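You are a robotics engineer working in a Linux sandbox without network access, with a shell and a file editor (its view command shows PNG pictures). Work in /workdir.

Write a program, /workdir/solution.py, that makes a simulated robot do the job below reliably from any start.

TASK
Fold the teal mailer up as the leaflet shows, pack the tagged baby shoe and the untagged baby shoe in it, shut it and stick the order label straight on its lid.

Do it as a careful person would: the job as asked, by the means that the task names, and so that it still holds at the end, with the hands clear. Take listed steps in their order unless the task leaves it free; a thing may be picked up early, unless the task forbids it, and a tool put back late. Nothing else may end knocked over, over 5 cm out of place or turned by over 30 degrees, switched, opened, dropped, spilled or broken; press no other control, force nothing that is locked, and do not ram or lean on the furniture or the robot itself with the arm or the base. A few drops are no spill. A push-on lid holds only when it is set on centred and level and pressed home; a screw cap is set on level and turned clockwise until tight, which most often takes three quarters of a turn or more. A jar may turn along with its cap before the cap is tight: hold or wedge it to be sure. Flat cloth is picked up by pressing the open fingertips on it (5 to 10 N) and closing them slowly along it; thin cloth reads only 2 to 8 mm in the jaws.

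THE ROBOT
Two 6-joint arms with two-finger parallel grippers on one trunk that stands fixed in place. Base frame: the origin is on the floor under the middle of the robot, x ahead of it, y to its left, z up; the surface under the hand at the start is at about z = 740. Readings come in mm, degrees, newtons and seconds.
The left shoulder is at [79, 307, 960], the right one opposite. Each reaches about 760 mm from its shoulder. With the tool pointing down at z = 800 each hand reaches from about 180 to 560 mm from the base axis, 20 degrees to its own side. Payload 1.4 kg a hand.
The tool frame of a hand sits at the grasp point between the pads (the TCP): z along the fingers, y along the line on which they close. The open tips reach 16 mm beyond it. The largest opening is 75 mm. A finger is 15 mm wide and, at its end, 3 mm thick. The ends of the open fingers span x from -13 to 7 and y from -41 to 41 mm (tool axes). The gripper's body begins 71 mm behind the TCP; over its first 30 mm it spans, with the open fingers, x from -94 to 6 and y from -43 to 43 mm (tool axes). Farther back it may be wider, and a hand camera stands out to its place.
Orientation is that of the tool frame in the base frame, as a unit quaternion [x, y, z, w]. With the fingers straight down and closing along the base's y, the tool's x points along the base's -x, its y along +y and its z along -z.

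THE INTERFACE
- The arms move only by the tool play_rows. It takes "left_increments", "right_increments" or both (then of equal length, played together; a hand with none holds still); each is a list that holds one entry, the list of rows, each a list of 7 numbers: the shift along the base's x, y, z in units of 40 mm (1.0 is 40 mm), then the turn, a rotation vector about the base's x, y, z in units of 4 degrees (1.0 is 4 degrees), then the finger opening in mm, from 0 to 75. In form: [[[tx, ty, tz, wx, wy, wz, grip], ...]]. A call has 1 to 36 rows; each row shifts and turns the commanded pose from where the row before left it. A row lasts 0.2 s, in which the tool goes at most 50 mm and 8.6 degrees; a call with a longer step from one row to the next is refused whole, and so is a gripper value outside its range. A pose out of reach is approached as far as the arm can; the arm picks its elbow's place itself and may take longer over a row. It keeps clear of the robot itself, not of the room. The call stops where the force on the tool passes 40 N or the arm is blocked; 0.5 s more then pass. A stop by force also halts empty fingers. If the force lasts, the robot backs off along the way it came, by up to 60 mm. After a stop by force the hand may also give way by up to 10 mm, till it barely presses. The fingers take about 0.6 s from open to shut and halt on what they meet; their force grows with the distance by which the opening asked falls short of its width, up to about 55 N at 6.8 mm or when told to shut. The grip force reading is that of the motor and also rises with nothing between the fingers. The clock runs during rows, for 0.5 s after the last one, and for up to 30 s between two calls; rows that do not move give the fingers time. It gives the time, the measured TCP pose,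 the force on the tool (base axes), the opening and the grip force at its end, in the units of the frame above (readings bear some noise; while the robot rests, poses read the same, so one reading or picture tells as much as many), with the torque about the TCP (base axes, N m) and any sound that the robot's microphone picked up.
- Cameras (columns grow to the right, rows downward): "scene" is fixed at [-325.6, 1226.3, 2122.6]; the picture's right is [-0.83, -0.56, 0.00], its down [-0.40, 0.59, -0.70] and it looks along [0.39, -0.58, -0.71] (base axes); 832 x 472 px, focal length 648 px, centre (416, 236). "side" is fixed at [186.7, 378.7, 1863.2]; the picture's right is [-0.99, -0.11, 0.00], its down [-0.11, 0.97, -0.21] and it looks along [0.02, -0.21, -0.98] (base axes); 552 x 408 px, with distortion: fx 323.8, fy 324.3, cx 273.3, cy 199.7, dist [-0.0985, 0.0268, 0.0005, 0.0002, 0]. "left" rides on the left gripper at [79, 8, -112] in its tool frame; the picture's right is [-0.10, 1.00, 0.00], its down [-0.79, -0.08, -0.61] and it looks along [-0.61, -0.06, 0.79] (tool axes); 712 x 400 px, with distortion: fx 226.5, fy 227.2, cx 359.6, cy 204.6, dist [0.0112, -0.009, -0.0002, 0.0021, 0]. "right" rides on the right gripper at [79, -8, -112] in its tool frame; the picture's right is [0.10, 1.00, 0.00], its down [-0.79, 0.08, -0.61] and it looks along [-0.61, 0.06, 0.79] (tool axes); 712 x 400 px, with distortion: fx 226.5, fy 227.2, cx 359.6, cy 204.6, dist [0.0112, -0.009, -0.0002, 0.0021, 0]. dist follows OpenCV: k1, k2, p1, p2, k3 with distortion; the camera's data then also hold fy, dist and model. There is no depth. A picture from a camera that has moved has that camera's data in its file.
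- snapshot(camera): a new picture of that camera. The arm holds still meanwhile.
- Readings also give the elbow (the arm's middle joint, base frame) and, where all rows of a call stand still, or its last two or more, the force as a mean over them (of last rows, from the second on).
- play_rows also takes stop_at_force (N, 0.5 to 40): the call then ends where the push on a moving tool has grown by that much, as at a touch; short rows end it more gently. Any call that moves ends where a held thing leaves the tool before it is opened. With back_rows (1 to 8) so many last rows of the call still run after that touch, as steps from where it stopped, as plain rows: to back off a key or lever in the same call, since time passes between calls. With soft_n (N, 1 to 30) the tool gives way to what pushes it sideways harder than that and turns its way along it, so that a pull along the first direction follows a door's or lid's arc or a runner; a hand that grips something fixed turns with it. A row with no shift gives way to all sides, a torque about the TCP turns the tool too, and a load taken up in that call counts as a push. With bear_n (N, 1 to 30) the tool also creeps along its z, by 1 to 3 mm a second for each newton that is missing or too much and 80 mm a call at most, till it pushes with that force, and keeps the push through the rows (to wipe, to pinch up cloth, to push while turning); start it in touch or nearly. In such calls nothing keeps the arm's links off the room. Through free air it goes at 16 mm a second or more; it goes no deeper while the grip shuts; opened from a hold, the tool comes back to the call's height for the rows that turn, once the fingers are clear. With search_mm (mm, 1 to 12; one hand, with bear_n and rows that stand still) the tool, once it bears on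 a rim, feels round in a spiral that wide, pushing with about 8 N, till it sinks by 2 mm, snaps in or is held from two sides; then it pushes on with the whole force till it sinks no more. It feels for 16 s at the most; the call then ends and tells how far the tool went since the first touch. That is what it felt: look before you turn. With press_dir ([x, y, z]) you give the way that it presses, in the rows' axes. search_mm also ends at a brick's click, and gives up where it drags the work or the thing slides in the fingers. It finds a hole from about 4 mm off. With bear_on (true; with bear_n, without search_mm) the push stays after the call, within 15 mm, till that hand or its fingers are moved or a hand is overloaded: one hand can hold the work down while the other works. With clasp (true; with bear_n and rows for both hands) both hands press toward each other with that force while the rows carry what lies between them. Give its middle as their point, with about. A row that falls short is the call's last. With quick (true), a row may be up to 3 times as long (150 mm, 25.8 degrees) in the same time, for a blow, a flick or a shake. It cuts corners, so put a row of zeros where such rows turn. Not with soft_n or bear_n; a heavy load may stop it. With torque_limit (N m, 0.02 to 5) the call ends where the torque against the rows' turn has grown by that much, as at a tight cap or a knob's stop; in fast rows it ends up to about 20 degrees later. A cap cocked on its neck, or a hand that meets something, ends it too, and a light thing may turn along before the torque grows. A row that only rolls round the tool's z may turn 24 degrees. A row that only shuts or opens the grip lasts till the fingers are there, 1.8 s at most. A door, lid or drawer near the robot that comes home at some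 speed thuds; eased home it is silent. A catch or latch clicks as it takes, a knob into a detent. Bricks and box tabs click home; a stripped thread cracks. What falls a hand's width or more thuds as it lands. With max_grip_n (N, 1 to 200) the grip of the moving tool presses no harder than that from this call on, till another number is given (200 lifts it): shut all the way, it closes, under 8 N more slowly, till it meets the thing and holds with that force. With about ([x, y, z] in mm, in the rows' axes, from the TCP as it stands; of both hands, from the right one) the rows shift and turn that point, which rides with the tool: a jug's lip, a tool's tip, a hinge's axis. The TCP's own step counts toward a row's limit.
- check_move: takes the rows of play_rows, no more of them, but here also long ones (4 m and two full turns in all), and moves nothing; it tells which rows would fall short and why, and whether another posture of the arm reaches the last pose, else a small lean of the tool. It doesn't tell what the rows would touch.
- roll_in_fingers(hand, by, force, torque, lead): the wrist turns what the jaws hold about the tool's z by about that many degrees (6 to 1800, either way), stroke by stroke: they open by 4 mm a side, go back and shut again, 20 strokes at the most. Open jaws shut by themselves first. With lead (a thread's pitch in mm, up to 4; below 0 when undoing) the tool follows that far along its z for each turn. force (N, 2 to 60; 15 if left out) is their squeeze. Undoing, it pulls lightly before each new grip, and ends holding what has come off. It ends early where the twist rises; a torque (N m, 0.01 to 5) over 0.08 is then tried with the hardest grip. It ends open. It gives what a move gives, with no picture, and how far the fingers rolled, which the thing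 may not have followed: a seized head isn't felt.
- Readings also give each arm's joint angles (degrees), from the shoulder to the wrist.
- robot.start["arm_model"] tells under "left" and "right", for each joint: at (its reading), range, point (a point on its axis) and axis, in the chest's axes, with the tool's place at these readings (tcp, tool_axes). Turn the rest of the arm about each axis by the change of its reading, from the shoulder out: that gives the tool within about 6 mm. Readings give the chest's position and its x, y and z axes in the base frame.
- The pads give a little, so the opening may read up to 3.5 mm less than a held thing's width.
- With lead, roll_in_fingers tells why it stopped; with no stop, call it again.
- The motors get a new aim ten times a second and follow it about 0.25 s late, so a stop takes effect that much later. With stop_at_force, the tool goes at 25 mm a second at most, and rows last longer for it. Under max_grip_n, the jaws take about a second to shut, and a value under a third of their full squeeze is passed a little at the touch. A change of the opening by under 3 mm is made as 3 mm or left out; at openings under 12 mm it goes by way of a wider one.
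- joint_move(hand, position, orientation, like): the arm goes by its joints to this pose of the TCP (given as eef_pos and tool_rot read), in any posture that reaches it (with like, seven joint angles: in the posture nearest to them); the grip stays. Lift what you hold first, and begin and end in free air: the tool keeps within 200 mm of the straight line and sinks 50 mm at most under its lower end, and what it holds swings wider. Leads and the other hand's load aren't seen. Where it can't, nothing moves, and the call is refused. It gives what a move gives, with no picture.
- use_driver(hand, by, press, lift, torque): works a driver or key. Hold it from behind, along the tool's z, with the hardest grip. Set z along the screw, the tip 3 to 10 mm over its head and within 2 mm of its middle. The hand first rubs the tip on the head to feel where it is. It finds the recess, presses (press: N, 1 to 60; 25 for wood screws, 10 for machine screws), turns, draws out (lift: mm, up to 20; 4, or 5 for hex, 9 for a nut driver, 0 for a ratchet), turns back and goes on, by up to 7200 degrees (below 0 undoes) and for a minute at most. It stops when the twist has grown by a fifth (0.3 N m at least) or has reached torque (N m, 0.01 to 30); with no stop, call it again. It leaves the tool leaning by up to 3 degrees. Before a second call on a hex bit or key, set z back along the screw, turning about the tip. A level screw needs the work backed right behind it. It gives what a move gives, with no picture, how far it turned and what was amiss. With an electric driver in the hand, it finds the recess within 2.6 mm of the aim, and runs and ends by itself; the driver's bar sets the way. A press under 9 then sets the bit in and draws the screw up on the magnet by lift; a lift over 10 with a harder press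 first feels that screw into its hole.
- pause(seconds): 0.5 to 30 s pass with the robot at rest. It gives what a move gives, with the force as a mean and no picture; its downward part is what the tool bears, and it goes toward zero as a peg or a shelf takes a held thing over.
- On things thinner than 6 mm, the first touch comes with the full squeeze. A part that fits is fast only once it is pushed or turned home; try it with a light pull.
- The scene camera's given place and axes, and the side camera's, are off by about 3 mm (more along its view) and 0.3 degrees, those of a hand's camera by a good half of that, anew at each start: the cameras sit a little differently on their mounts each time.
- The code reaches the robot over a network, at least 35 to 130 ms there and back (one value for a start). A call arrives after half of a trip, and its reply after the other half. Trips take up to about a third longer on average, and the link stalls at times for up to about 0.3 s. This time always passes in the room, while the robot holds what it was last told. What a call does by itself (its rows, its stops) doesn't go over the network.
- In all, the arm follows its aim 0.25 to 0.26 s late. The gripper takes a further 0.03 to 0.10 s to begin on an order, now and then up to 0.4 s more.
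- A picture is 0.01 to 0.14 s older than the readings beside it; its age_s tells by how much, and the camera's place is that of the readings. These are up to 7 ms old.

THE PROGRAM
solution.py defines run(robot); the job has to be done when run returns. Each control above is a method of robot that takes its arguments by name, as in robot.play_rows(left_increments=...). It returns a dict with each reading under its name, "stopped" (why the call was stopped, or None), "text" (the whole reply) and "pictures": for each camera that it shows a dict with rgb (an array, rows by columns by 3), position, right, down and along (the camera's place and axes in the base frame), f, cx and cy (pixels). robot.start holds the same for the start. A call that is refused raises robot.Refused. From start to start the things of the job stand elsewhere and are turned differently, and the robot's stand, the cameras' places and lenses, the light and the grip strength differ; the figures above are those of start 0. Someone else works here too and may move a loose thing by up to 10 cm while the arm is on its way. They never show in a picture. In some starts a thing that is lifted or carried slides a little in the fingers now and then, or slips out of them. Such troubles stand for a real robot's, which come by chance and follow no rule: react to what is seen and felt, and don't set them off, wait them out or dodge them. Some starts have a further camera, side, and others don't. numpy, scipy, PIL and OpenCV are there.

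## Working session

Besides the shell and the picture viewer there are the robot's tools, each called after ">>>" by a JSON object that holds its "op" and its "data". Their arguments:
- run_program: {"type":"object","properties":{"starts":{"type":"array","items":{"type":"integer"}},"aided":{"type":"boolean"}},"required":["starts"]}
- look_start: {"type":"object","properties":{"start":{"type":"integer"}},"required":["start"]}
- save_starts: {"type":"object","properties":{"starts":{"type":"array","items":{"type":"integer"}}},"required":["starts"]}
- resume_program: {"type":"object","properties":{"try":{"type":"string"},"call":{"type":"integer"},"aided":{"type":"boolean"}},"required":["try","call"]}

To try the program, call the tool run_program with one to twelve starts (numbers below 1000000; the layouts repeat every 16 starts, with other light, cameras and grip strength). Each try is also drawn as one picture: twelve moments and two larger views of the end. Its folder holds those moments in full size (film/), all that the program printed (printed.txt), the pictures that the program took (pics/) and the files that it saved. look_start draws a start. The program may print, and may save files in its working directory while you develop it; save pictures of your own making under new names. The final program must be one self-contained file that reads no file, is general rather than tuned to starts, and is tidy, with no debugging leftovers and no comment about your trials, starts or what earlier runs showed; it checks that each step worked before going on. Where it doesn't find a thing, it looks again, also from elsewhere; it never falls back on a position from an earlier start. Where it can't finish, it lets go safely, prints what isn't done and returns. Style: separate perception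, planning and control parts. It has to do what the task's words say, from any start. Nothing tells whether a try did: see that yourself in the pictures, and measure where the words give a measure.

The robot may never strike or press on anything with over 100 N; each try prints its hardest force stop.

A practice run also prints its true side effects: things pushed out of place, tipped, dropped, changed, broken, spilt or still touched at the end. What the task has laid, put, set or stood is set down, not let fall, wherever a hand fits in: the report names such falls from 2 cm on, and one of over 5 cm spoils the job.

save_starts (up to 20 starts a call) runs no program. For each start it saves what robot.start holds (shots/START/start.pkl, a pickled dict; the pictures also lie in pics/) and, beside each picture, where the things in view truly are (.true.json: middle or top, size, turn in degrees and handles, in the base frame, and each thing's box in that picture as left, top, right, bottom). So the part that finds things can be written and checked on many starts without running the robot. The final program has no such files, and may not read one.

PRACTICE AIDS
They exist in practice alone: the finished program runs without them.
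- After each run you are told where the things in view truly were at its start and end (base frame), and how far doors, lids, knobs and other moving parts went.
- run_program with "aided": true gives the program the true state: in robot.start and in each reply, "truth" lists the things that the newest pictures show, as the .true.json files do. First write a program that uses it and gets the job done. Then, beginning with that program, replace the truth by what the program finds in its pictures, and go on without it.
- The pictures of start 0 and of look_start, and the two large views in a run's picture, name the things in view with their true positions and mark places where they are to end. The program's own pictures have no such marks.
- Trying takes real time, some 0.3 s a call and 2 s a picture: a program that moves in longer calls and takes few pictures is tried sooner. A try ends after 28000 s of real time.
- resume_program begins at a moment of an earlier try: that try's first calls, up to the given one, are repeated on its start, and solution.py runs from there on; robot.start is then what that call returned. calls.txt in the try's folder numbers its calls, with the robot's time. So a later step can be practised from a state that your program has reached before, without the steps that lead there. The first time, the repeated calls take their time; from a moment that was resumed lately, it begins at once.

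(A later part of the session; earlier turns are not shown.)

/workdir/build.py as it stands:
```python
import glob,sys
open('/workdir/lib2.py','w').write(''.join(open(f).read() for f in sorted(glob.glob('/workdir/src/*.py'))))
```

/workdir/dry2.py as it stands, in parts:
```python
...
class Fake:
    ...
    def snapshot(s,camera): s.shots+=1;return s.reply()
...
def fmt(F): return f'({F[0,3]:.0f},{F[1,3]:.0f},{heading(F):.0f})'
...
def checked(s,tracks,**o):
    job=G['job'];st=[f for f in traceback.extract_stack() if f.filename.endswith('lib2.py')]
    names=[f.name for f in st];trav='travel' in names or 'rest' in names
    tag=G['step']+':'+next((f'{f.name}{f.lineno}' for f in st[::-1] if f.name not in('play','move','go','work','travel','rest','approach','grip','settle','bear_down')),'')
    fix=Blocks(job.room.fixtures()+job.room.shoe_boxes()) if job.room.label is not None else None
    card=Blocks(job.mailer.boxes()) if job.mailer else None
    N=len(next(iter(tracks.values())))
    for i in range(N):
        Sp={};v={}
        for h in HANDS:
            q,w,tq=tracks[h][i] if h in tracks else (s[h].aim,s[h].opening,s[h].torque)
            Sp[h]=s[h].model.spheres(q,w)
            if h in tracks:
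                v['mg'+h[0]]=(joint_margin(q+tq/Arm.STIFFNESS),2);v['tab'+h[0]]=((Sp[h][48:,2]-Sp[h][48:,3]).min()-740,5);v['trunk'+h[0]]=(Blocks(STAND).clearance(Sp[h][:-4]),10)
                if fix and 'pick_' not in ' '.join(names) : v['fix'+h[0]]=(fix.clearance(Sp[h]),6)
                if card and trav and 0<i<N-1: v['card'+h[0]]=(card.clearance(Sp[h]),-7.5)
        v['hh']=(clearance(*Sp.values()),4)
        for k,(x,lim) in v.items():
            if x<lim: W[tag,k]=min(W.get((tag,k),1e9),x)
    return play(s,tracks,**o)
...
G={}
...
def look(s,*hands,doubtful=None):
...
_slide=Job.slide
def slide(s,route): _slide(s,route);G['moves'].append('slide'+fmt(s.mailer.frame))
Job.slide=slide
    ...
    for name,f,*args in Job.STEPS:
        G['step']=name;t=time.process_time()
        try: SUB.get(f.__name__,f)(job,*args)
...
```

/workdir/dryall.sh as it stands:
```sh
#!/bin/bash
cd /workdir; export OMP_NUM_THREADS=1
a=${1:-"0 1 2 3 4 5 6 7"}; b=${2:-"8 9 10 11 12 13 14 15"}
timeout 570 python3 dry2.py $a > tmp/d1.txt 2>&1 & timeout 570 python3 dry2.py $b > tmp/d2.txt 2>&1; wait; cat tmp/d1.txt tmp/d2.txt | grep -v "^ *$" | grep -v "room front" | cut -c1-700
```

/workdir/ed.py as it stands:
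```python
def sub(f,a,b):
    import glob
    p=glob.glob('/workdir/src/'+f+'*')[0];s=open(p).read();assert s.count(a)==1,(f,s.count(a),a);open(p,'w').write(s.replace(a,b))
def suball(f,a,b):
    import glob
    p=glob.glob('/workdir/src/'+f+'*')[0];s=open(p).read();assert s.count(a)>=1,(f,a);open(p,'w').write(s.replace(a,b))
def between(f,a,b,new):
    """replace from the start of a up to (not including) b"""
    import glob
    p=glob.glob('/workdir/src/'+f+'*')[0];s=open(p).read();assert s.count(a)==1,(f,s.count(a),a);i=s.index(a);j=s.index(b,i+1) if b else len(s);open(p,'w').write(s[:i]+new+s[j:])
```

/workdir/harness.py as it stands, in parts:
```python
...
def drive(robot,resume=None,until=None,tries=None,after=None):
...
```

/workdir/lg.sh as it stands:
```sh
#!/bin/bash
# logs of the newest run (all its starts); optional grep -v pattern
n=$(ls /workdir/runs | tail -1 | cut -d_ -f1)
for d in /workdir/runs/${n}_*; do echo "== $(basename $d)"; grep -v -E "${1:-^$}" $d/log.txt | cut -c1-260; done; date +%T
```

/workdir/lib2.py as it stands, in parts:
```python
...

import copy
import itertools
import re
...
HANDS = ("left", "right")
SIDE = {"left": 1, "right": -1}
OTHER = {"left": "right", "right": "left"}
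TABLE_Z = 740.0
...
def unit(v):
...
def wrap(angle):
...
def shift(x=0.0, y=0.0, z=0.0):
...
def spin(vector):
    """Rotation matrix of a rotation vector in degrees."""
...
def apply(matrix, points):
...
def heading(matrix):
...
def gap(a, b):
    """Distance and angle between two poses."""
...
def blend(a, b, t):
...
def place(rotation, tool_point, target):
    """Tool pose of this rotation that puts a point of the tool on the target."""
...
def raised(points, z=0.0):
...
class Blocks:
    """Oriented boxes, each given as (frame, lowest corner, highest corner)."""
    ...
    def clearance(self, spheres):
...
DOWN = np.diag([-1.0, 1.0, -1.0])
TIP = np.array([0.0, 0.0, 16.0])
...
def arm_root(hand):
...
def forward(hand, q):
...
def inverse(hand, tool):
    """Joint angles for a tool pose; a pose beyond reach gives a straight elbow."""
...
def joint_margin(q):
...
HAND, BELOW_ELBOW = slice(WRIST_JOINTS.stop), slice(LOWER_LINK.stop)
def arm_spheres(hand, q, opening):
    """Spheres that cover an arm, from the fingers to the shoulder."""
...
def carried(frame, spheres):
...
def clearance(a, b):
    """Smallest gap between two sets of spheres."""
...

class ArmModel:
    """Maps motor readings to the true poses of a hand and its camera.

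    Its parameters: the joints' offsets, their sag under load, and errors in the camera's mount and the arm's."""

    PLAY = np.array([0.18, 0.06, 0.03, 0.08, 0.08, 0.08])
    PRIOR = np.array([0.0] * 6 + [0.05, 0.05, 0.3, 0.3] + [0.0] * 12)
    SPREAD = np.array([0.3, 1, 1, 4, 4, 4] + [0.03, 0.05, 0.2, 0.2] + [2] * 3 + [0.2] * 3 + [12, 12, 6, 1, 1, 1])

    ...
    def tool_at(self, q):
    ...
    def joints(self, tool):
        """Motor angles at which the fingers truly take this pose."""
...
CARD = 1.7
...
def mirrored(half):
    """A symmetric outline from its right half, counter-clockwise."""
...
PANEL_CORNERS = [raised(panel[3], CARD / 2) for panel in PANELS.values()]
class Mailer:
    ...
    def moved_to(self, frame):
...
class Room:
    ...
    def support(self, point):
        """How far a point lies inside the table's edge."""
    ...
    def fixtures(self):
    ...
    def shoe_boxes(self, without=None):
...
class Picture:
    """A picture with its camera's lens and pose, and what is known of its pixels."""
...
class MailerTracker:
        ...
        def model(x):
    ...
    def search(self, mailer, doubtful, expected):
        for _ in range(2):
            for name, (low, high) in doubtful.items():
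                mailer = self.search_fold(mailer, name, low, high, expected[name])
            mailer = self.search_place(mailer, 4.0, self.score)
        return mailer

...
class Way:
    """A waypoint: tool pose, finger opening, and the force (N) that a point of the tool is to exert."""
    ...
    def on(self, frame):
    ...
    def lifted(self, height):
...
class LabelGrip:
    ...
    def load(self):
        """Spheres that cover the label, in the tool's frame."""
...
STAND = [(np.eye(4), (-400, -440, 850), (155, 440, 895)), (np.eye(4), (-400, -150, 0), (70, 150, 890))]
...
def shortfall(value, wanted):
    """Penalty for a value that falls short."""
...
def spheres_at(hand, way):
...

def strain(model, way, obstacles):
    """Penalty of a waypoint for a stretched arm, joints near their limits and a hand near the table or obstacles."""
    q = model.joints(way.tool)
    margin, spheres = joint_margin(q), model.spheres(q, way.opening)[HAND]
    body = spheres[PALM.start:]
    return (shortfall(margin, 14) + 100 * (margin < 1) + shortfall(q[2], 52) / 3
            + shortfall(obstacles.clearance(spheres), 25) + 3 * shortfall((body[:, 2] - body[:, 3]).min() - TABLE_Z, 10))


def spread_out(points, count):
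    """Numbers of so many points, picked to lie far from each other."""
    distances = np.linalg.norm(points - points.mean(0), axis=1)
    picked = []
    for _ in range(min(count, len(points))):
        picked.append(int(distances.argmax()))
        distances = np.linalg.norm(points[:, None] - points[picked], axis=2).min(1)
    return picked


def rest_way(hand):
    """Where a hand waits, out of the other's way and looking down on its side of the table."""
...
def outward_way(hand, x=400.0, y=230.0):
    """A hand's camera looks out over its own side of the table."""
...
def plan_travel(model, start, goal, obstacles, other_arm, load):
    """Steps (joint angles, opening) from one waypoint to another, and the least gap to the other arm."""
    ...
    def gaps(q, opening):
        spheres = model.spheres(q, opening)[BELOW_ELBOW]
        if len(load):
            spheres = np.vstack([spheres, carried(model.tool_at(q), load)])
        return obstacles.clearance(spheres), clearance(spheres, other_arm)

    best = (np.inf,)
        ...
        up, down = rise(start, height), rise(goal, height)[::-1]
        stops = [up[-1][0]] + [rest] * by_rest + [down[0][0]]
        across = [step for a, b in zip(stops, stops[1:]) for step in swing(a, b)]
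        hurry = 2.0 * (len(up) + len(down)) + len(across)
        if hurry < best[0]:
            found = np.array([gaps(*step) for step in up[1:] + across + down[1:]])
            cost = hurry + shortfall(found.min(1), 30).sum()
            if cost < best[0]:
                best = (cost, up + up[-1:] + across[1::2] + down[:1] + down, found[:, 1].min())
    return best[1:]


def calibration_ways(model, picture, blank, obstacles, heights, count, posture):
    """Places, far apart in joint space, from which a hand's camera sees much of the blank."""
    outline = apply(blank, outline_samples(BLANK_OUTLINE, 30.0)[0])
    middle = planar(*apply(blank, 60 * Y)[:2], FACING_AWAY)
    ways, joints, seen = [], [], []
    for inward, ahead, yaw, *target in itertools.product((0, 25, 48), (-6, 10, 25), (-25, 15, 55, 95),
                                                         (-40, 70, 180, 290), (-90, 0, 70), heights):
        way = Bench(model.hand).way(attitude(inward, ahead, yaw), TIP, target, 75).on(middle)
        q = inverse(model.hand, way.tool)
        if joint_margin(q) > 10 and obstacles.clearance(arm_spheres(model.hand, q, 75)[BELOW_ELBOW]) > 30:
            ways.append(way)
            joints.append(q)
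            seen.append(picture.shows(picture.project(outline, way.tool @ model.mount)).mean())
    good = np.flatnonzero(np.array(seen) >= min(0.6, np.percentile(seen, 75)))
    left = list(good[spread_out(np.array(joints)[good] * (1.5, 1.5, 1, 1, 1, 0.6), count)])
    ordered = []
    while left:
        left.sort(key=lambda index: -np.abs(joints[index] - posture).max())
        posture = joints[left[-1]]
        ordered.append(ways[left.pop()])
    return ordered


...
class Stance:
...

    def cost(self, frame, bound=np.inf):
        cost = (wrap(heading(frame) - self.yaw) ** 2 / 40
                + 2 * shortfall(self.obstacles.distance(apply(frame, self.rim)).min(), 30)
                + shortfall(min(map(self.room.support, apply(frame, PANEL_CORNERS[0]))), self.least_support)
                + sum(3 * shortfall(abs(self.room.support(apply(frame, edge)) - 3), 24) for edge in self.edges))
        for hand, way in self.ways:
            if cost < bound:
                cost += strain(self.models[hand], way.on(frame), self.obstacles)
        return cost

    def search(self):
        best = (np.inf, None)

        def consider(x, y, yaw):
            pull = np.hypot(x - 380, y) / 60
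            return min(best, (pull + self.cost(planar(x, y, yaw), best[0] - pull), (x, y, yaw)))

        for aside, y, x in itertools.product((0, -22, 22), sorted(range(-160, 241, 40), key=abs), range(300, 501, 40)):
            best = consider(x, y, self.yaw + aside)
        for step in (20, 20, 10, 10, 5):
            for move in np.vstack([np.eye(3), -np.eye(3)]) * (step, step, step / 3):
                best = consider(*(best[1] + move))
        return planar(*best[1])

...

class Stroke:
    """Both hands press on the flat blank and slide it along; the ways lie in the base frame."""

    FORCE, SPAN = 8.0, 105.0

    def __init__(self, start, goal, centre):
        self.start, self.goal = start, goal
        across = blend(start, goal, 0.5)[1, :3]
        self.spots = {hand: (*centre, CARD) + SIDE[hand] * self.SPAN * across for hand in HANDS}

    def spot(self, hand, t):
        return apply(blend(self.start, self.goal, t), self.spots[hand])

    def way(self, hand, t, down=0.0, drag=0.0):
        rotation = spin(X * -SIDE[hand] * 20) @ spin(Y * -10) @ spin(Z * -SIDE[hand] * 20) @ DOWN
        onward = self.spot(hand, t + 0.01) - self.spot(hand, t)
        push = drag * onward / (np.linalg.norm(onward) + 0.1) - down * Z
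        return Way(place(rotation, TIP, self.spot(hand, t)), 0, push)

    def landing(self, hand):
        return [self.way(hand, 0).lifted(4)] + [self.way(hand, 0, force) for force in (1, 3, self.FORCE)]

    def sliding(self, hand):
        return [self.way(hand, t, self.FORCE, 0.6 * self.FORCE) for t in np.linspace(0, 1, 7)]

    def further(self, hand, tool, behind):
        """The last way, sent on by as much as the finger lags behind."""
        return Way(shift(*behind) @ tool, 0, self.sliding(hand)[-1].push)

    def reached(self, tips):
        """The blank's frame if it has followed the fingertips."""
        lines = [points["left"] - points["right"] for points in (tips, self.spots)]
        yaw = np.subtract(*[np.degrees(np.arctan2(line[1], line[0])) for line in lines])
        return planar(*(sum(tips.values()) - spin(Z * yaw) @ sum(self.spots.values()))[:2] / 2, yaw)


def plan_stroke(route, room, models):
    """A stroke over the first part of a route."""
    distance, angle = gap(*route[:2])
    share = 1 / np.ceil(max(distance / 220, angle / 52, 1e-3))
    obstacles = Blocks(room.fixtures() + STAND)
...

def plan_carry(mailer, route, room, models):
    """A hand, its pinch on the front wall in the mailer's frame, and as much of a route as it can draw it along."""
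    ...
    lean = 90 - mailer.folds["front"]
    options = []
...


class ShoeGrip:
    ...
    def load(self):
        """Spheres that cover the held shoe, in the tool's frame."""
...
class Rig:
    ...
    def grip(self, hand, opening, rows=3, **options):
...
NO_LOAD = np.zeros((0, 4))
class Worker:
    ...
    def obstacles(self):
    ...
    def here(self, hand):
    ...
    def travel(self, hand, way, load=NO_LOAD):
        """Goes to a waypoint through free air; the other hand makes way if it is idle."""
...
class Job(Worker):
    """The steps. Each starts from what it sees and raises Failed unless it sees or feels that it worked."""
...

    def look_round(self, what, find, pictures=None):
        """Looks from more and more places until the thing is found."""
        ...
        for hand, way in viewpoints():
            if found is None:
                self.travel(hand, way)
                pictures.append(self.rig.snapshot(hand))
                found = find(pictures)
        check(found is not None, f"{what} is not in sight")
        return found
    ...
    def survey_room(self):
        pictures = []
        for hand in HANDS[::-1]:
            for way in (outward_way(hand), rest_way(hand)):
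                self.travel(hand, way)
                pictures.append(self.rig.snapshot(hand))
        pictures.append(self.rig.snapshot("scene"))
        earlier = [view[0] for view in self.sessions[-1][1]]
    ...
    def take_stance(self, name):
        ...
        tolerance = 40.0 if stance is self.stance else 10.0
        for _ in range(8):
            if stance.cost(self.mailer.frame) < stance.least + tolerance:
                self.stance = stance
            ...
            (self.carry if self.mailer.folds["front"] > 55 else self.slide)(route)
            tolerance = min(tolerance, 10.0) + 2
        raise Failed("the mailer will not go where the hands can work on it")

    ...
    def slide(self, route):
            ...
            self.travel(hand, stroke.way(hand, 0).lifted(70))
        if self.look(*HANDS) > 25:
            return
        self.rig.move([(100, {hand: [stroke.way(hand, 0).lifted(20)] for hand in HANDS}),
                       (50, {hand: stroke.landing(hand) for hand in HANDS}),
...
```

```bash
cd /workdir && ./lg.sh
```

```text
== 077_start4
probes 420
== 077_start5
STEP 0 call 0 t=0 cpu=0 find the mailer
STEP 1 call 0 t=0 cpu=0 calibrate the arms
  calib views 12 misfit 0.52 (450,158,-136) true (458,158,-136) [array([ 3.3, -0.4, -0.3]), array([2.3, 0.3, 1.2])]
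STEP 2 call 34 t=56 cpu=3 survey the table
  room: front 284.0 leaflet 774.0 label (552,-224,-81) shoes (400,432,36) (592,392,162) | true (596,391,159) (397,425,43) (551,-224,-81) (590,-218,-81)
STEP 3 call 43 t=72 cpu=4 choose a place for the blank
  stances (445,125,160)=10 right None
  look 48 lr (447,142,-164) mv 3/5 err(4,-2,0) tilt 0  [n131 ov0.97]  0.8s
A 8 105 0 (450,158,-136) -> (447,142,-164) goal (448,146,-168) spots [-49.6 -82.6] [ 49.6 102.6] landerr [-2.8 -0.6  0.6] [-2.4 -1.  -0.7] lag [-2.4  1.6] [2.1 1.8]
     slip [-11.3   3.4] [ 5.1 -5.1] f [-1.5  1.5  9.6] [-1.6 -2.  11.2] [-4.9  1.9  7.2] [ 4.9 -0.2  7.9]
  look 51 l (451,141,-165) mv 4/1 err(0,-1,-0) tilt 0  [n158 ov0.98]  0.3s
  look 56 lr (451,130,162) mv 5/11 err(12,-1,0) tilt 0  [n74 ov0.97]  0.8s
C 20 140 0 (451,141,-165) -> (451,130,162) goal (445,135,160) spots [ 41.2 -89.9] [ 28.8 189.9] landerr [-2.8  1.5 -1.9] [-3.7 -0.5 -3.5] lag [-28.9   4.2] [15.9 -8.4]
     slip [-26.8  -7. ] [28.5 -6.3] f [ 0.7  0.1 20.5] [-1.9  0.9 20. ] [-8.5  1.1 13.9] [ 8.6 -1.8 16.8]
  look 59 l (463,127,161) mv 12/1 err(-0,-2,-1) tilt 0  [n109 ov0.98]  0.3s
  ! 63 stopped in row 15 (right hand): the force on the tool passed its limit at 40 N (the readings are from after the stop); the commanded pose is now the measured one [] [-2.2, 0.6, 0.2] [-1.4, -0.1, 2.8] 
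Traceback (most recent call last):
  File "/workdir/harness.py", line 108, in drive
    if after: after(job)
              ~~~~~^^^^^
  File "solution.py", line 42, in strokes
    rig.move([(90,{h:k.sliding(h) for h in HANDS})]);t1=tips();f1=[rig[h].force for h in HANDS]
    ~~~~~~~~^^^^^^^^^^^^^^^^^^^^^^^^^^^^^^^^^^^^^^^^
  File "/workdir/lib2.py", line 2015, in move
    self.play(tracks, **options)
    ~~~~~~~~~^^^^^^^^^^^^^^^^^^^
  File "/workdir/lib2.py", line 1991, in play
    raise Failed(f"a move was cut short ({reply['stopped'] or 'out of reach'})")
lib2.Failed: a move was cut short (stopped in row 15 (right hand): the force on the tool passed its limit at 40 N (the readings are from after the stop); the commanded pose is now the measured one)
END call 63 t=117 cpu=8
== 077_start9
STEP 0 call 0 t=0 cpu=0 find the mailer
STEP 1 call 0 t=0 cpu=0 calibrate the arms
  ! 12 None ["left hand out of reach, approached as far as the arm can: row 12 (row 12: the arm would meet the robot's body; short by 6.0 mm and 5.0 degrees)"] [0.4, -0.8, 0.3] [2.0, 0.1, 0.0] calibrate:2187/travel:2081
>> Trouble trying to calibrate the arms: a move was cut short (out of reach).
GAVE UP
Traceback (most recent call last):
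  File "/workdir/harness.py", line 108, in drive
    if after: after(job)
              ~~~~~^^^^^
  File "solution.py", line 26, in strokes
    s=job;rig=s.rig;st=s.stances['blank'].frame
                       ~~~~~~~~~^^^^^^^^^
KeyError: 'blank'
END call 15 t=23 cpu=1
19:56:43
```

```bash
cd /workdir && cat > tmp/t9.py <<'E'
from st import *
import re,collections
D=pickle.load(open('/workdir/runs/077_start4/body.pkl','rb'))
c=collections.Counter();rows=[]
names={'f':FINGERS[0],'f2':FINGERS[1],'palm':PALM,'motor':MOTOR,'stalk':STALK,'wrist':WRIST_JOINTS,'lower':LOWER_LINK}
for h,A,B,t in D:
    m=re.findall(r"row (\d+): ([^;]*);.*?short by ([\d.]+) mm and ([\d.]+)",t)
    key=(m[0][0],m[0][1][:40]) if m else t[:30];c[key]+=1
    if m and m[0][0]=='6' and 'body' in m[0][1]:
        T=shift(float(m[0][2]))@B;q=inverse(h,T);sp=arm_spheres(h,q,30)
        pl=Blocks(STAND[:1]);cl={k:pl.clearance(sp[v]) for k,v in names.items()}
        up=np.vstack([sp[UPPER_LINK],[[*arm_root(h)-(0,0,30),40]]])
        cu={k:clearance(sp[v],up) for k,v in names.items() if k not in('lower',)}
        k=min(cl,key=cl.get);k2=min((x for x in cl if x!='stalk'),key=cl.get);ku=min(cu,key=cu.get)
        rows.append((cl[k2],k2,cl['stalk'],cu[ku],ku,h,apply(T,TIP).round(),q.round()))
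print(c)
for r in sorted(rows,key=lambda r:r[0])[::3]: print(f'{r[0]:.0f} {r[1]} stalk {r[2]:.0f} own {r[3]:.0f} {r[4]}',*r[5:])
E
cd tmp && python3 t9.py
```

```text
Counter({('5', "the arm would meet the robot's body"): 306, 'every row is in reach': 37, ('3', 'the arm would meet the other arm'): 31, ('2', 'the arm would meet the other arm'): 22, ('4', 'the arm would meet the other arm'): 11, ('5', 'the arm would meet the other arm'): 9, ('5', 'joint 6 at its end (1 is at the shoulder'): 4})
```

```bash
cd /workdir/tmp && sed -i "s/m\[0\]\[0\]=='6'/m[0][0]=='5'/; s/\[::3\]/[::7]/" t9.py && python3 t9.py
```

```text
Counter({('5', "the arm would meet the robot's body"): 306, 'every row is in reach': 37, ('3', 'the arm would meet the other arm'): 31, ('2', 'the arm would meet the other arm'): 22, ('4', 'the arm would meet the other arm'): 11, ('5', 'the arm would meet the other arm'): 9, ('5', 'joint 6 at its end (1 is at the shoulder'): 4})
-29 wrist stalk 77 own 82 wrist left [292. -85. 802.] [  62.   39.  148.  -69.   84. -100.]
-17 f2 stalk 90 own 19 palm left [153. 394. 872.] [-29. -29. 147.  60.  89. -65.]
-15 f stalk 2 own 13 f2 right [ 147. -239.  895.] [ 91.   7. 139.  84. 132.  94.]
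-12 palm stalk -2 own 22 stalk left [182. 397. 799.] [-50.  -4. 150.  34.  73. -34.]
-11 f stalk -12 own 123 stalk right [195. -89. 851.] [ 78.   5. 131.  44. 130.  64.]
-8 f stalk 82 own 127 wrist right [199.  38. 864.] [ 74.   3. 131.  17.  90. -75.]
-7 motor stalk 62 own 75 palm right [ 287. -267.  881.] [ 58.  33. 135.  68. 145. -79.]
-5 palm stalk 79 own -20 stalk left [211. 373. 927.] [ 54. -18. 162.  60. 151. -13.]
-3 palm stalk -6 own 46 palm right [ 225. -348.  829.] [-48. -17. 156.  43.  47. -95.]
-2 f2 stalk 40 own 126 wrist right [185. -16. 862.] [ 70.  -2. 132.  33. 109.  87.]
-1 f stalk 35 own 13 palm right [ 176. -278.  869.] [-19. -22. 146.  64.  60. -65.]
1 wrist stalk 17 own 45 stalk right [ 287. -239.  803.] [-35.  37. 158. -17.  24.  54.]
2 palm stalk 55 own 35 wrist right [ 273. -391.  832.] [-48. -21. 164.  10.  70.  64.]
3 palm stalk 82 own 54 palm left [234. 314. 813.] [ 18. -12. 154.  40.  98. -97.]
4 palm stalk -15 own 140 wrist right [192. -28. 784.] [ 63.  20. 123.  34. 101.  69.]
6 palm stalk 45 own 49 stalk right [ 215. -436.  814.] [-56.   3. 140.  36.  80.  29.]
8 motor stalk 38 own 48 stalk left [268. 242. 842.] [ 59.  51. 117.  70. 143.  -8.]
9 f2 stalk 39 own 74 palm right [ 194. -166.  827.] [ 36. -12. 147.  38.  93.  61.]
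10 f stalk 69 own 61 palm left [209. 140. 853.] [ 38. -28. 154.  36.  93. 102.]
11 palm stalk 14 own 35 motor left [229. 293. 826.] [  2. -34. 161.  36.  77. -72.]
12 palm stalk 18 own 72 wrist right [ 207. -161.  811.] [ 35. -11. 152.  29.  93.  63.]
14 palm stalk 96 own 52 wrist right [289. -87. 819.] [  41.   -5.  158.   -6.   73. -101.]
14 palm stalk -26 own 44 stalk left [193. 349. 763.] [-22.   2. 155.  24.  80. -40.]
15 motor stalk 40 own 27 stalk left [244. 261. 848.] [-45.  40. 137.  55.  36.  21.]
16 f stalk 36 own 115 wrist left [185.  10. 813.] [ 49.  11. 137.  15.  73.  68.]
17 f2 stalk -30 own 70 wrist left [175.  26. 788.] [ 40.  18. 152. -17.  53.  42.]
18 palm stalk 83 own 102 wrist right [ 258. -438.  763.] [-49.  15. 142.  26.  85.  94.]
18 f stalk 13 own 75 stalk right [213. -75. 809.] [ 52.   8. 133.  27.  80. -15.]
20 palm stalk 57 own 102 wrist left [251.  58. 778.] [ 55.  11. 142.   4.  87. -41.]
21 f2 stalk 79 own 71 stalk right [ 198. -138.  864.] [  6.  -4. 150.  35.  49.  52.]
22 palm stalk 68 own 76 wrist right [ 258. -351.  768.] [-39.  10. 150.  20.  76.  67.]
23 palm stalk 16 own 108 wrist left [214.  72. 790.] [ 44.   9. 140.  24.  86.  90.]
25 f stalk 5 own 73 wrist left [214. 178. 779.] [ 22.   2. 151.  24.  85.  69.]
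26 palm stalk 26 own 37 wrist left [225.  88. 797.] [ 17.  18. 163. -23.  48.  84.]
27 palm stalk 102 own 110 wrist left [263.  -1. 774.] [ 49.  19. 139.  -5.  63. -71.]
28 palm stalk 26 own 56 stalk left [224. 280. 790.] [ 21.  -0. 150.  32.  92. -46.]
30 motor stalk 90 own 105 wrist left [288. 276. 793.] [-40.  37. 141.  35.  42.  88.]
34 f stalk 123 own -5 stalk left [179. 253. 926.] [ 15. -39. 138.  67.  91.  20.]
40 f stalk 75 own -18 stalk right [ 215. -218.  904.] [ 35. -40. 146.  48.  93. -16.]
44 palm stalk 87 own 138 stalk right [ 249. -361.  772.] [-54.  52. 115.  61.  62.  54.]
61 f stalk 4 own 77 wrist right [ 244. -139.  784.] [  9.  16. 150.   4.  40. -23.]
68 palm stalk -13 own 79 wrist right [325. -59. 897.] [ 63.  -2. 149. -21. 138.  19.]
76 motor stalk -1 own 90 wrist right [ 324. -230.  769.] [ 36.  17. 146.   0. 126.  14.]
94 palm stalk -2 own 68 stalk left [294. 396. 820.] [ 13.  13. 146.  12. 147.  18.]
```

```bash
cd /workdir/tmp && cat > t10.py <<'E'
from st import *
import glob
names={'f':FINGERS[0],'f2':FINGERS[1],'palm':PALM,'motor':MOTOR,'stalk':STALK,'wrist':WRIST_JOINTS,'lower':LOWER_LINK}
for run in ('076_start4','077_start9'):
    d,n=pickle.load(open(f'/workdir/runs/{run}/ck_1.pkl','rb'));job=Job.__new__(Job);job.__dict__.update(d);rig=job.rig
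    st=load(int(run.split('start')[1]));p=Picture('left',st['pictures']['left'],{})
    ways=calibration_ways(rig.models['left'],p,job.mailer.frame,job.obstacles(),(150,205),5,rig['left'].aim)
    cur=job.here('left');print(run)
    for i,w in enumerate(ways):
        steps,g=plan_travel(rig.models['left'],cur,w,job.obstacles(),spheres_at('right',rest_way('right')),NO_LOAD);cur=w
        if i in(2,3):
          for q,o in steps[::2]+steps[-1:]:
            sp=arm_spheres('left',q,75);pl=Blocks(STAND);up=np.vstack([sp[UPPER_LINK],[[*arm_root('left')-(0,0,30),40]]])
            cl={k:pl.clearance(sp[v]) for k,v in names.items()};cu={k:clearance(sp[v],up) for k,v in names.items() if k!='lower'}
            k=min(cl,key=cl.get);ku=min(cu,key=cu.get)
            print('  ',i,q.round(),apply(forward('left',q),TIP).round(),k,round(cl[k]),ku,round(cu[ku]))
E
python3 t10.py; sed -n 1,14p ../runs/076_start4/calls.txt
```

```text
076_start4
   2 [ 31.   5. 122.  31. 103. -66.] [400. 185. 893.] f2 157 wrist 142
   2 [ 24.  -3. 125.  36.  96. -72.] [383. 224. 908.] f2 150 wrist 137
   2 [  9. -19. 131.  48.  83. -85.] [332. 279. 929.] f2 124 f2 120
   2 [ -7. -35. 137.  59.  69. -98.] [275. 300. 942.] f2 84 f2 66
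   2 [ -18.  -46.  141.   67.   59. -108.] [240. 297. 947.] f2 57 f2 29
   2 [ -18.  -46.  141.   67.   59. -108.] [240. 297. 947.] f2 57 f2 29
   3 [ -18.  -46.  141.   67.   59. -108.] [240. 297. 947.] f2 57 f2 29
   3 [ -16.  -46.  142.   64.   59. -100.] [242. 293. 943.] f2 57 f2 28
   3 [-12. -45. 143.  59.  59. -84.] [246. 282. 936.] f2 57 f2 29
   3 [ -8. -44. 144.  54.  59. -68.] [249. 267. 930.] f2 59 f2 36
   3 [ -4. -42. 145.  49.  60. -52.] [252. 250. 926.] stalk 57 stalk 34
   3 [  0. -41. 147.  43.  60. -36.] [253. 229. 923.] stalk 48 stalk 7
   3 [  4. -40. 148.  38.  60. -20.] [254. 207. 922.] stalk 45 stalk -16
   3 [  8. -39. 149.  33.  60.  -4.] [254. 182. 923.] stalk 46 stalk -22
   3 [ 12. -38. 151.  28.  60.  12.] [252. 157. 926.] stalk 53 stalk -5
   3 [ 16. -37. 152.  23.  60.  28.] [250. 131. 931.] stalk 65 stalk 25
   3 [ 20. -36. 153.  17.  61.  44.] [247. 106. 938.] f 70 stalk 57
   3 [ 25. -34. 154.  12.  61.  60.] [243.  82. 947.] f 62 wrist 63
   3 [ 26. -34. 155.  11.  61.  64.] [242.  76. 950.] f 61 wrist 62
   3 [ 26. -34. 155.  11.  61.  64.] [242.  76. 950.] f 61 wrist 62
077_start9
   2 [ 57. -13. 132.  47. 111.  79.] [223.  93. 899.] f 38 f 113
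   2 [ 53. -15. 133.  47. 107.  72.] [221. 106. 900.] f 41 f 103
   2 [ 45. -19. 134.  48.  98.  56.] [216. 128. 903.] f 45 f 88
   2 [ 38. -22. 136.  49.  90.  41.] [211. 147. 908.] f 48 stalk 65
   2 [ 30. -26. 137.  50.  82.  25.] [208. 163. 913.] f2 51 stalk 32
   2 [ 22. -30. 139.  51.  73.   9.] [206. 176. 919.] f2 50 stalk 4
   2 [ 14. -34. 140.  52.  65.  -6.] [207. 187. 926.] f2 52 stalk -17
   2 [  7. -37. 142.  53.  56. -22.] [211. 195. 933.] f2 56 stalk -24
   2 [ -1. -41. 144.  54.  48. -37.] [218. 201. 941.] stalk 58 stalk -15
   2 [ -9. -45. 145.  55.  40. -53.] [227. 207. 953.] stalk 44 stalk 4
   2 [ -9. -45. 145.  55.  40. -53.] [227. 207. 953.] stalk 44 stalk 4
   2 [ -9. -45. 145.  55.  40. -53.] [227. 207. 953.] stalk 44 stalk 4
   3 [ -9. -45. 145.  55.  40. -53.] [227. 207. 953.] stalk 44 stalk 4
   3 [-12. -37. 140.  57.  39. -58.] [247. 221. 961.] stalk 56 stalk 28
   3 [-19. -22. 129.  62.  39. -69.] [288. 257. 970.] stalk 80 stalk 83
   3 [-26.  -6. 118.  66.  39. -80.] [328. 302. 965.] stalk 101 f2 128
   3 [-33.   9. 107.  70.  38. -91.] [362. 355. 945.] stalk 126 wrist 154
   3 [ -39.   25.   97.   74.   38. -102.] [384. 413. 910.] f2 157 wrist 154
   3 [ -41.   28.   94.   75.   38. -105.] [387. 428. 899.] f2 156 wrist 154
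   3 [ -41.   28.   94.   75.   38. -105.] [387. 428. 899.] f2 156 wrist 154
1 3.0 s play_rows
2 3.1 s snapshot
3 6.2 s play_rows
4 7.0 s play_rows
5 7.1 s snapshot
6 11.1 s play_rows
7 11.9 s play_rows
8 11.9 s snapshot
9 14.6 s play_rows
10 15.3 s play_rows
11 15.4 s snapshot
12 18.9 s play_rows
13 20.0 s play_rows
14 23.4 s play_rows
```

```bash
cd /workdir && python3 - <<'E'
from ed import *
sub('a_geom','''class ArmModel:''','''def own_gap(spheres):
    """Gap between a hand and its own upper arm."""
    return clearance(spheres[:STALK.stop], spheres[UPPER_LINK])


class ArmModel:''')
between('d_routes','def strain(','def spread_out(','''def free_room(spheres, obstacles):
    return min(obstacles.clearance(spheres[BELOW_ELBOW]), own_gap(spheres))


def strain(model, way, obstacles):
    """Penalty of a waypoint for a stretched arm, joints near their limits and a hand near the table or obstacles."""
    q = model.joints(way.tool)
    margin, spheres = joint_margin(q), model.spheres(q, way.opening)
    body = spheres[PALM.start:HAND.stop]
    return (shortfall(margin, 14) + 100 * (margin < 1) + shortfall(q[2], 52) / 3
            + shortfall(free_room(spheres, obstacles), 25) + 3 * shortfall((body[:, 2] - body[:, 3]).min() - TABLE_Z, 10))


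''')
sub('d_routes','''        spheres = model.spheres(q, opening)[BELOW_ELBOW]
        if len(load):
            spheres = np.vstack([spheres, carried(model.tool_at(q), load)])
        return obstacles.clearance(spheres), clearance(spheres, other_arm)
''','''        arm = model.spheres(q, opening)
        spheres = np.vstack([arm[BELOW_ELBOW], carried(model.tool_at(q), load)]) if len(load) else arm[BELOW_ELBOW]
        return obstacles.clearance(spheres), own_gap(arm), clearance(spheres, other_arm)
''')
sub('d_routes','found[:, 1].min())','found[:, 2].min())')
sub('d_routes','''        if joint_margin(q) > 10 and obstacles.clearance(arm_spheres(model.hand, q, 75)[BELOW_ELBOW]) > 30:''','''        if joint_margin(q) > 10 and q[1] > -28 and free_room(arm_spheres(model.hand, q, 75), obstacles) > 35:''')
between('d_routes','    def cost(self, frame, bound=np.inf):','    def search(self):','''    def cost(self, frame, bound=np.inf):
        room = self.obstacles.distance(apply(frame, self.rim)).min()
        off_brink = np.array([abs(self.room.support(apply(frame, edge)) - 3) for edge in self.edges])
        cost = (wrap(heading(frame) - self.yaw) ** 2 / 40 + 3 * shortfall(room, 18) + shortfall(room, 40) / 4
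                + (6 * shortfall(off_brink, 17) + shortfall(off_brink, 36) / 5).sum()
                + shortfall(min(map(self.room.support, apply(frame, PANEL_CORNERS[0]))), self.least_support))
        for hand, way in self.ways:
            if cost < bound:
                cost += strain(self.models[hand], way.on(frame), self.obstacles)
        return cost

''')
between('d_routes','class Stroke:','def plan_carry(','''class Stroke:
    """Both hands press on the flat blank and slide it along; the ways lie in the base frame.

    The fingers creep on the card, so they go a little too far, and they press on small panels, where they hold best."""

    FORCE = 10.0
    SPOTS = raised(mirrored([(112, -90), (177, 0), (115, 0), (112, 90), (102, 195), (50, 268)]), CARD)

    def __init__(self, start, goal, spots):
        self.start, self.goal, self.spots = start, goal, spots

    def spot(self, hand, t):
        return apply(blend(self.start, self.goal, t), self.spots[hand])

    def way(self, hand, t, push=(0, 0, 0)):
        rotation = spin(X * -SIDE[hand] * 20) @ spin(Y * -10) @ spin(Z * -SIDE[hand] * 20) @ DOWN
        return Way(place(rotation, TIP, self.spot(hand, t)), 0, push)

    def landing(self, hand):
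        return [self.way(hand, 0).lifted(4)] + [self.way(hand, 0, -force * Z) for force in (1, 3, self.FORCE)]

    def sliding(self, hand):
        length = max(np.linalg.norm(self.spot(who, 1) - self.spot(who, 0)) for who in HANDS)
        ways = []
        for t in np.linspace(0, 1.08 + 5 / (length + 5), int(length / 30) + 3):
            onward = 100 * (self.spot(hand, t + 0.01) - self.spot(hand, t))
            apart = unit(self.spot(hand, t) - self.spot(OTHER[hand], t))
            ways.append(self.way(hand, t, self.FORCE * (0.52 * onward / (np.linalg.norm(onward) + 2) + apart / 12 - Z)))
        last = ways[-1].tool
        return ways + [Way(last, 0, -4 * Z), Way(last, 0), Way(last, 0).lifted(15), Way(last, 0).lifted(80)]


def plan_stroke(route, room, models):
    """A stroke over the first part of a route."""
    distance, angle = gap(*route[:2])
    goal = blend(*route[:2], 1 / np.ceil(max(distance / 220, angle / 52, 1e-3)))
    obstacles, times = Blocks(room.fixtures() + room.shoe_boxes() + STAND), (0, 0.55, 1.1)

    def alone(hand, spot):
        stroke = Stroke(route[0], goal, {hand: spot})
        return sum(strain(models[hand], stroke.way(hand, t), obstacles)
                   + shortfall(room.support(stroke.spot(hand, t)), 35) for t in times), spot

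    def together(choice):
        costs, spots = zip(*choice)
        stroke = Stroke(route[0], goal, dict(zip(HANDS, spots)))
        apart = np.array([stroke.spot("left", t) - stroke.spot("right", t) for t in times])
        return sum(costs) + shortfall(apart[:, 1].min(), 130) + shortfall(np.linalg.norm(apart[0]), 290) / 100, stroke

    choices = itertools.product(*[[alone(hand, spot) for spot in Stroke.SPOTS] for hand in HANDS])
    return min(map(together, choices), key=lambda option: option[0])[1]


''')
between('f_job','''        for _ in range(2):
            behind = {hand''','''        self.look(*HANDS)

    def carry''','''        self.mailer = self.mailer.moved_to(stroke.goal)
''')
sub('f_job','''        for _ in range(8):
            if stance.cost(self.mailer.frame) < stance.least + tolerance:''','''        for moves in range(8):
            if stance.cost(self.mailer.frame) < stance.least + (6 + 5 * moves if moves else tolerance):''')
sub('f_job','''            tolerance = min(tolerance, 10.0) + 2
''','')
sub('f_job','''                self.travel(hand, way)
                self.rig.grip(hand, 75, rows=1)
                pictures.append(self.rig.snapshot(hand))
''','''                pictures.append(self.picture_from(hand, way))
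''')
sub('f_job','''            if found is None:
                self.travel(hand, way)
                pictures.append(self.rig.snapshot(hand))
''','''            if found is None:
                pictures.append(self.picture_from(hand, way))
''')
sub('f_job','''        pictures = []
        for hand in HANDS[::-1]:
            for way in (outward_way(hand), rest_way(hand)):
                self.travel(hand, way)
                pictures.append(self.rig.snapshot(hand))
''','''        pictures = [self.picture_from(hand, way) for hand in HANDS[::-1] for way in (outward_way(hand), rest_way(hand))]
''')
sub('f_job','''    def look_round(self''','''    def picture_from(self, hand, way):
        """A picture from a waypoint, or from as near to it as the hand gets."""
        with contextlib.suppress(Failed):
            self.travel(hand, way)
            self.rig.grip(hand, way.opening, rows=1)
        return self.rig.snapshot(hand)

    def look_round(self''')
sub('a_geom','import copy\n','import contextlib\nimport copy\n')
E
python3 - <<'E'
s=open('/workdir/dry2.py').read()
s=s.replace("v['mg'+h[0]]=","v['own'+h[0]]=(own_gap(Sp[h]),10);v['mg'+h[0]]=")
s=s.replace("def slide(s,route): _slide(s,route);G['moves'].append('slide'+fmt(s.mailer.frame))","def slide(s,route): k=plan_stroke(route,s.room,s.rig.models);_slide(s,route);G['moves'].append('slide'+fmt(s.mailer.frame)+str([tuple(map(int,v[:2])) for v in k.spots.values()]).replace(' ',''))")
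s=s.replace("        G['step']=name;t=","        if os.environ.get('UNTIL','$') in name: break\n        G['step']=name;t=")
open('/workdir/dry2.py','w').write(s)
E
python3 build.py; time UNTIL="choose places" ./dryall.sh | grep -v "^   sim"
```

```text
LAYOUT 0
   STANCE(380,30,0)=0 shoe-l5(260,500,60) slide(380,30,-0)[(50,268),(112,-90)] left None
LAYOUT 1
   STANCE(470,120,158)=17 slide(470,120,158)[(112,-90),(-102,195)] right None
   fold the back wall:fold_back_wall2363 hh=-10
LAYOUT 2
   STANCE(380,0,0)=0 shoe-l0(460,420,0) shoe-l0(300,500,60) slide(347,3,-44)[(-102,195),(177,0)] slide(380,0,-0)[(-50,268),(112,-90)] left None
LAYOUT 3
   STANCE(405,0,176)=0 slide(418,-21,-135)[(-177,0),(112,90)] slide(405,0,176)[(-112,-90),(50,268)] right None
LAYOUT 4
   STANCE(380,15,0)=0 shoe-l0(540,460,0) slide(380,15,-0)[(50,268),(112,-90)] left None
LAYOUT 5
   FAILED lay the blank ready the right hand cannot reach where it is needed (array([20., 81., 23., 82., 75.,  4.]), array([473., -97., 751.])) ['take_stance:2278', 'slide:88', 'slide:2295', 'move:2022']
   STANCE(415,115,166)=5 slide(448,182,-165)[(-115,0),(102,195)] right None
   lay the blank ready:slide2295 leanr=75
LAYOUT 6
   FAILED lay the blank ready the left hand cannot reach where it is needed (array([15., 86., 14., 88., 74., -1.]), array([488., 137., 750.])) ['take_stance:2278', 'slide:88', 'slide:2295', 'move:2022']
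   STANCE(380,35,-180)=0 shoe-l0(420,300,0) right None
   lay the blank ready:slide2295 leanl=73
LAYOUT 7
   STANCE(380,65,-180)=0 shoe-l0(420,380,0) slide(374,119,-170)[(112,90),(50,268)] slide(380,65,-180)[(-115,0),(50,268)] right None
   lay the blank ready:slide2295 trunkl=-20
LAYOUT 8
   FAILED lay the blank ready the left hand cannot reach where it is needed (array([ -0.,  81.,  22.,  83.,  70., -17.]), array([519., 252., 753.])) ['take_stance:2278', 'slide:88', 'slide:2295', 'move:2022']
   STANCE(445,-5,22)=13 shoe-l16(540,460,0) shoe-l0(420,420,60) slide(464,14,-18)[(-112,90),(112,-90)] left None
   lay the blank ready:slide2295 leanl=74
LAYOUT 9
   STANCE(380,10,0)=0 slide(299,103,-74)[(-102,195),(112,90)] slide(340,57,-37)[(-50,268),(115,0)] slide(380,10,0)[(50,268),(115,0)] left None
LAYOUT 10
   STANCE(370,60,0)=0 shoe-l0(380,500,0) shoe-l0(260,580,0) slide(317,118,-44)[(-50,268),(177,0)] slide(370,60,-0)[(50,268),(115,0)] left None
LAYOUT 11
   STANCE(455,-15,12)=4 shoe-l2(540,420,0) shoe-l0(380,420,60) slide(439,-10,-22)[(-102,195),(112,-90)] slide(455,-15,12)[(-50,268),(-115,0)] left None
LAYOUT 12
   STANCE(380,10,0)=0 shoe-l16(380,580,60) slide(429,223,-80)[(-115,0),(177,0)] slide(404,116,-40)[(-112,90),(112,-90)] slide(380,10,-0)[(-50,268),(115,0)] left None
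LAYOUT 13
   FAILED lay the blank ready the right hand cannot reach where it is needed (array([36., 76., 23., 60., 80., 20.]), array([496.,  79., 789.])) ['take_stance:2278', 'slide:88', 'slide:2295', 'move:2022']
   STANCE(380,75,0)=0 shoe-l2(420,620,0) shoe-l0(500,540,0) slide(317,279,-177)[(-112,-90),(-102,195)] slide(333,228,-133)[(-115,0),(50,268)] slide(349,177,-88)[(-177,0),(112,90)] slide(364,126,-44)[(-102,195),(115,0)] left None
   lay the blank ready:slide2292 trunkr=10; lay the blank ready:slide2295 trunkr=-1; lay the blank ready:slide2295 leanr=184
LAYOUT 14
   STANCE(395,20,178)=0 shoe-l5(580,300,60) slide(332,34,-106)[(-112,90),(102,195)] slide(363,27,-144)[(-115,0),(102,195)] slide(395,20,178)[(-115,0),(50,268)] right None
LAYOUT 15
   STANCE(455,55,166)=5 slide(417,5,-146)[(-115,0),(102,195)] slide(455,55,166)[(115,0),(50,268)] right None
   lay the blank ready:slide2295 fixr=-1
real	1m12.019s
user	2m3.198s
sys	0m0.462s
```

```bash
cd /workdir && python3 - <<'E'
from ed import *
sub('d_routes','''        rotation = spin(X * -SIDE[hand] * 20) @ spin(Y * -10) @ spin(Z * -SIDE[hand] * 20) @ DOWN
        return Way(''','''        out = (self.spot(hand, 0.5) - arm_root(hand)) * (1, 1, 0)
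        lean = np.cross(unit(out), Z) * np.interp(np.linalg.norm(out), (240, 480), (0, 32)) - X * SIDE[hand] * 12
        rotation = spin(lean) @ spin(Z * -SIDE[hand] * 20) @ DOWN
        return Way(''')
sub('d_routes','''        return sum(strain(models[hand], stroke.way(hand, t), obstacles)
                   + shortfall(room.support(stroke.spot(hand, t)), 35) for t in times), spot
''','''        return sum(strain(models[hand], stroke.way(hand, t).lifted(height), obstacles)
                   + shortfall(room.support(stroke.spot(hand, t)), 35) / 2 for t in times for height in (0, 75)), spot
''')
sub('d_routes','(0, 0.55, 1.1)','(0, 0.6, 1.2)')
sub('d_routes','Way(last, 0).lifted(80)]','Way(last, 0).lifted(70)]')
E
python3 build.py; time UNTIL="calibrate the arms again" ./dryall.sh | grep -v "^   sim"
```

```text
LAYOUT 0
   STANCE(380,30,0)=0 shoe-l5(260,500,60) slide(380,30,-0)[(50,268),(115,0)] left None
LAYOUT 1
   STANCE(470,120,158)=17 slide(470,120,158)[(112,-90),(-102,195)] right None
LAYOUT 2
   STANCE(380,0,0)=0 shoe-l0(460,420,0) shoe-l0(300,500,60) slide(347,3,-44)[(50,268),(177,0)] slide(380,0,-0)[(50,268),(112,-90)] left None
LAYOUT 3
   STANCE(405,0,176)=0 slide(418,-21,-135)[(-115,0),(102,195)] slide(405,0,176)[(-115,0),(-50,268)] right None
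LAYOUT 4
   STANCE(380,15,0)=0 shoe-l0(540,460,0) slide(380,15,-0)[(50,268),(112,-90)] left None
LAYOUT 5
   STANCE(415,115,166)=5 slide(448,182,-165)[(-115,0),(102,195)] slide(415,115,166)[(-177,0),(-50,268)] right None
LAYOUT 6
   STANCE(380,35,-180)=0 shoe-l0(420,300,0) slide(380,35,-180)[(-112,-90),(-102,195)] right None
LAYOUT 7
   STANCE(380,65,-180)=0 shoe-l0(420,380,0) slide(374,119,-170)[(-115,0),(50,268)] slide(380,65,-180)[(-115,0),(50,268)] right None
LAYOUT 8
   STANCE(445,-5,22)=13 shoe-l16(540,460,0) shoe-l0(420,420,60) slide(464,14,-18)[(-102,195),(112,-90)] slide(445,-5,22)[(102,195),(112,-90)] left None
LAYOUT 9
   STANCE(380,10,0)=0 slide(299,103,-74)[(-112,90),(102,195)] slide(340,57,-37)[(-102,195),(115,0)] slide(380,10,0)[(50,268),(115,0)] left None
LAYOUT 10
   STANCE(370,60,0)=0 shoe-l0(380,500,0) shoe-l0(260,580,0) slide(317,118,-44)[(-50,268),(112,90)] slide(370,60,-0)[(50,268),(115,0)] left None
LAYOUT 11
   STANCE(455,-15,12)=4 shoe-l2(540,420,0) shoe-l0(380,420,60) slide(439,-10,-22)[(-50,268),(112,-90)] slide(455,-15,12)[(50,268),(112,-90)] left None
LAYOUT 12
   STANCE(380,10,0)=0 shoe-l16(380,580,60) slide(429,223,-80)[(-112,90),(177,0)] slide(404,116,-40)[(-102,195),(112,-90)] slide(380,10,-0)[(50,268),(177,0)] left None
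LAYOUT 13
   STANCE(380,75,0)=0 shoe-l2(420,620,0) shoe-l0(500,540,0) slide(317,279,-177)[(-112,-90),(-112,90)] slide(333,228,-133)[(-115,0),(50,268)] slide(349,177,-88)[(-177,0),(112,90)] slide(364,126,-44)[(-50,268),(115,0)] slide(380,75,-0)[(50,268),(115,0)] left None
   lay the blank ready:slide2294 trunkr=-16; lay the blank ready:slide2297 trunkr=-16; lay the blank ready:slide2297 fixr=4
LAYOUT 14
   STANCE(395,20,178)=0 shoe-l5(580,300,60) slide(332,34,-106)[(-112,90),(50,268)] slide(363,27,-144)[(-115,0),(102,195)] slide(395,20,178)[(-177,0),(-50,268)] right None
LAYOUT 15
   STANCE(455,55,166)=5 slide(417,5,-146)[(-115,0),(102,195)] slide(455,55,166)[(115,0),(-50,268)] right None
real	0m47.701s
user	1m20.225s
sys	0m0.375s
```

```bash
cd /workdir
cat > solution.py <<'E'
import sys
sys.path.insert(0,'/workdir')
import harness
def run(robot): harness.drive(robot,until='choose places for the box',tries=1)
E
```

```text
(no output)
```

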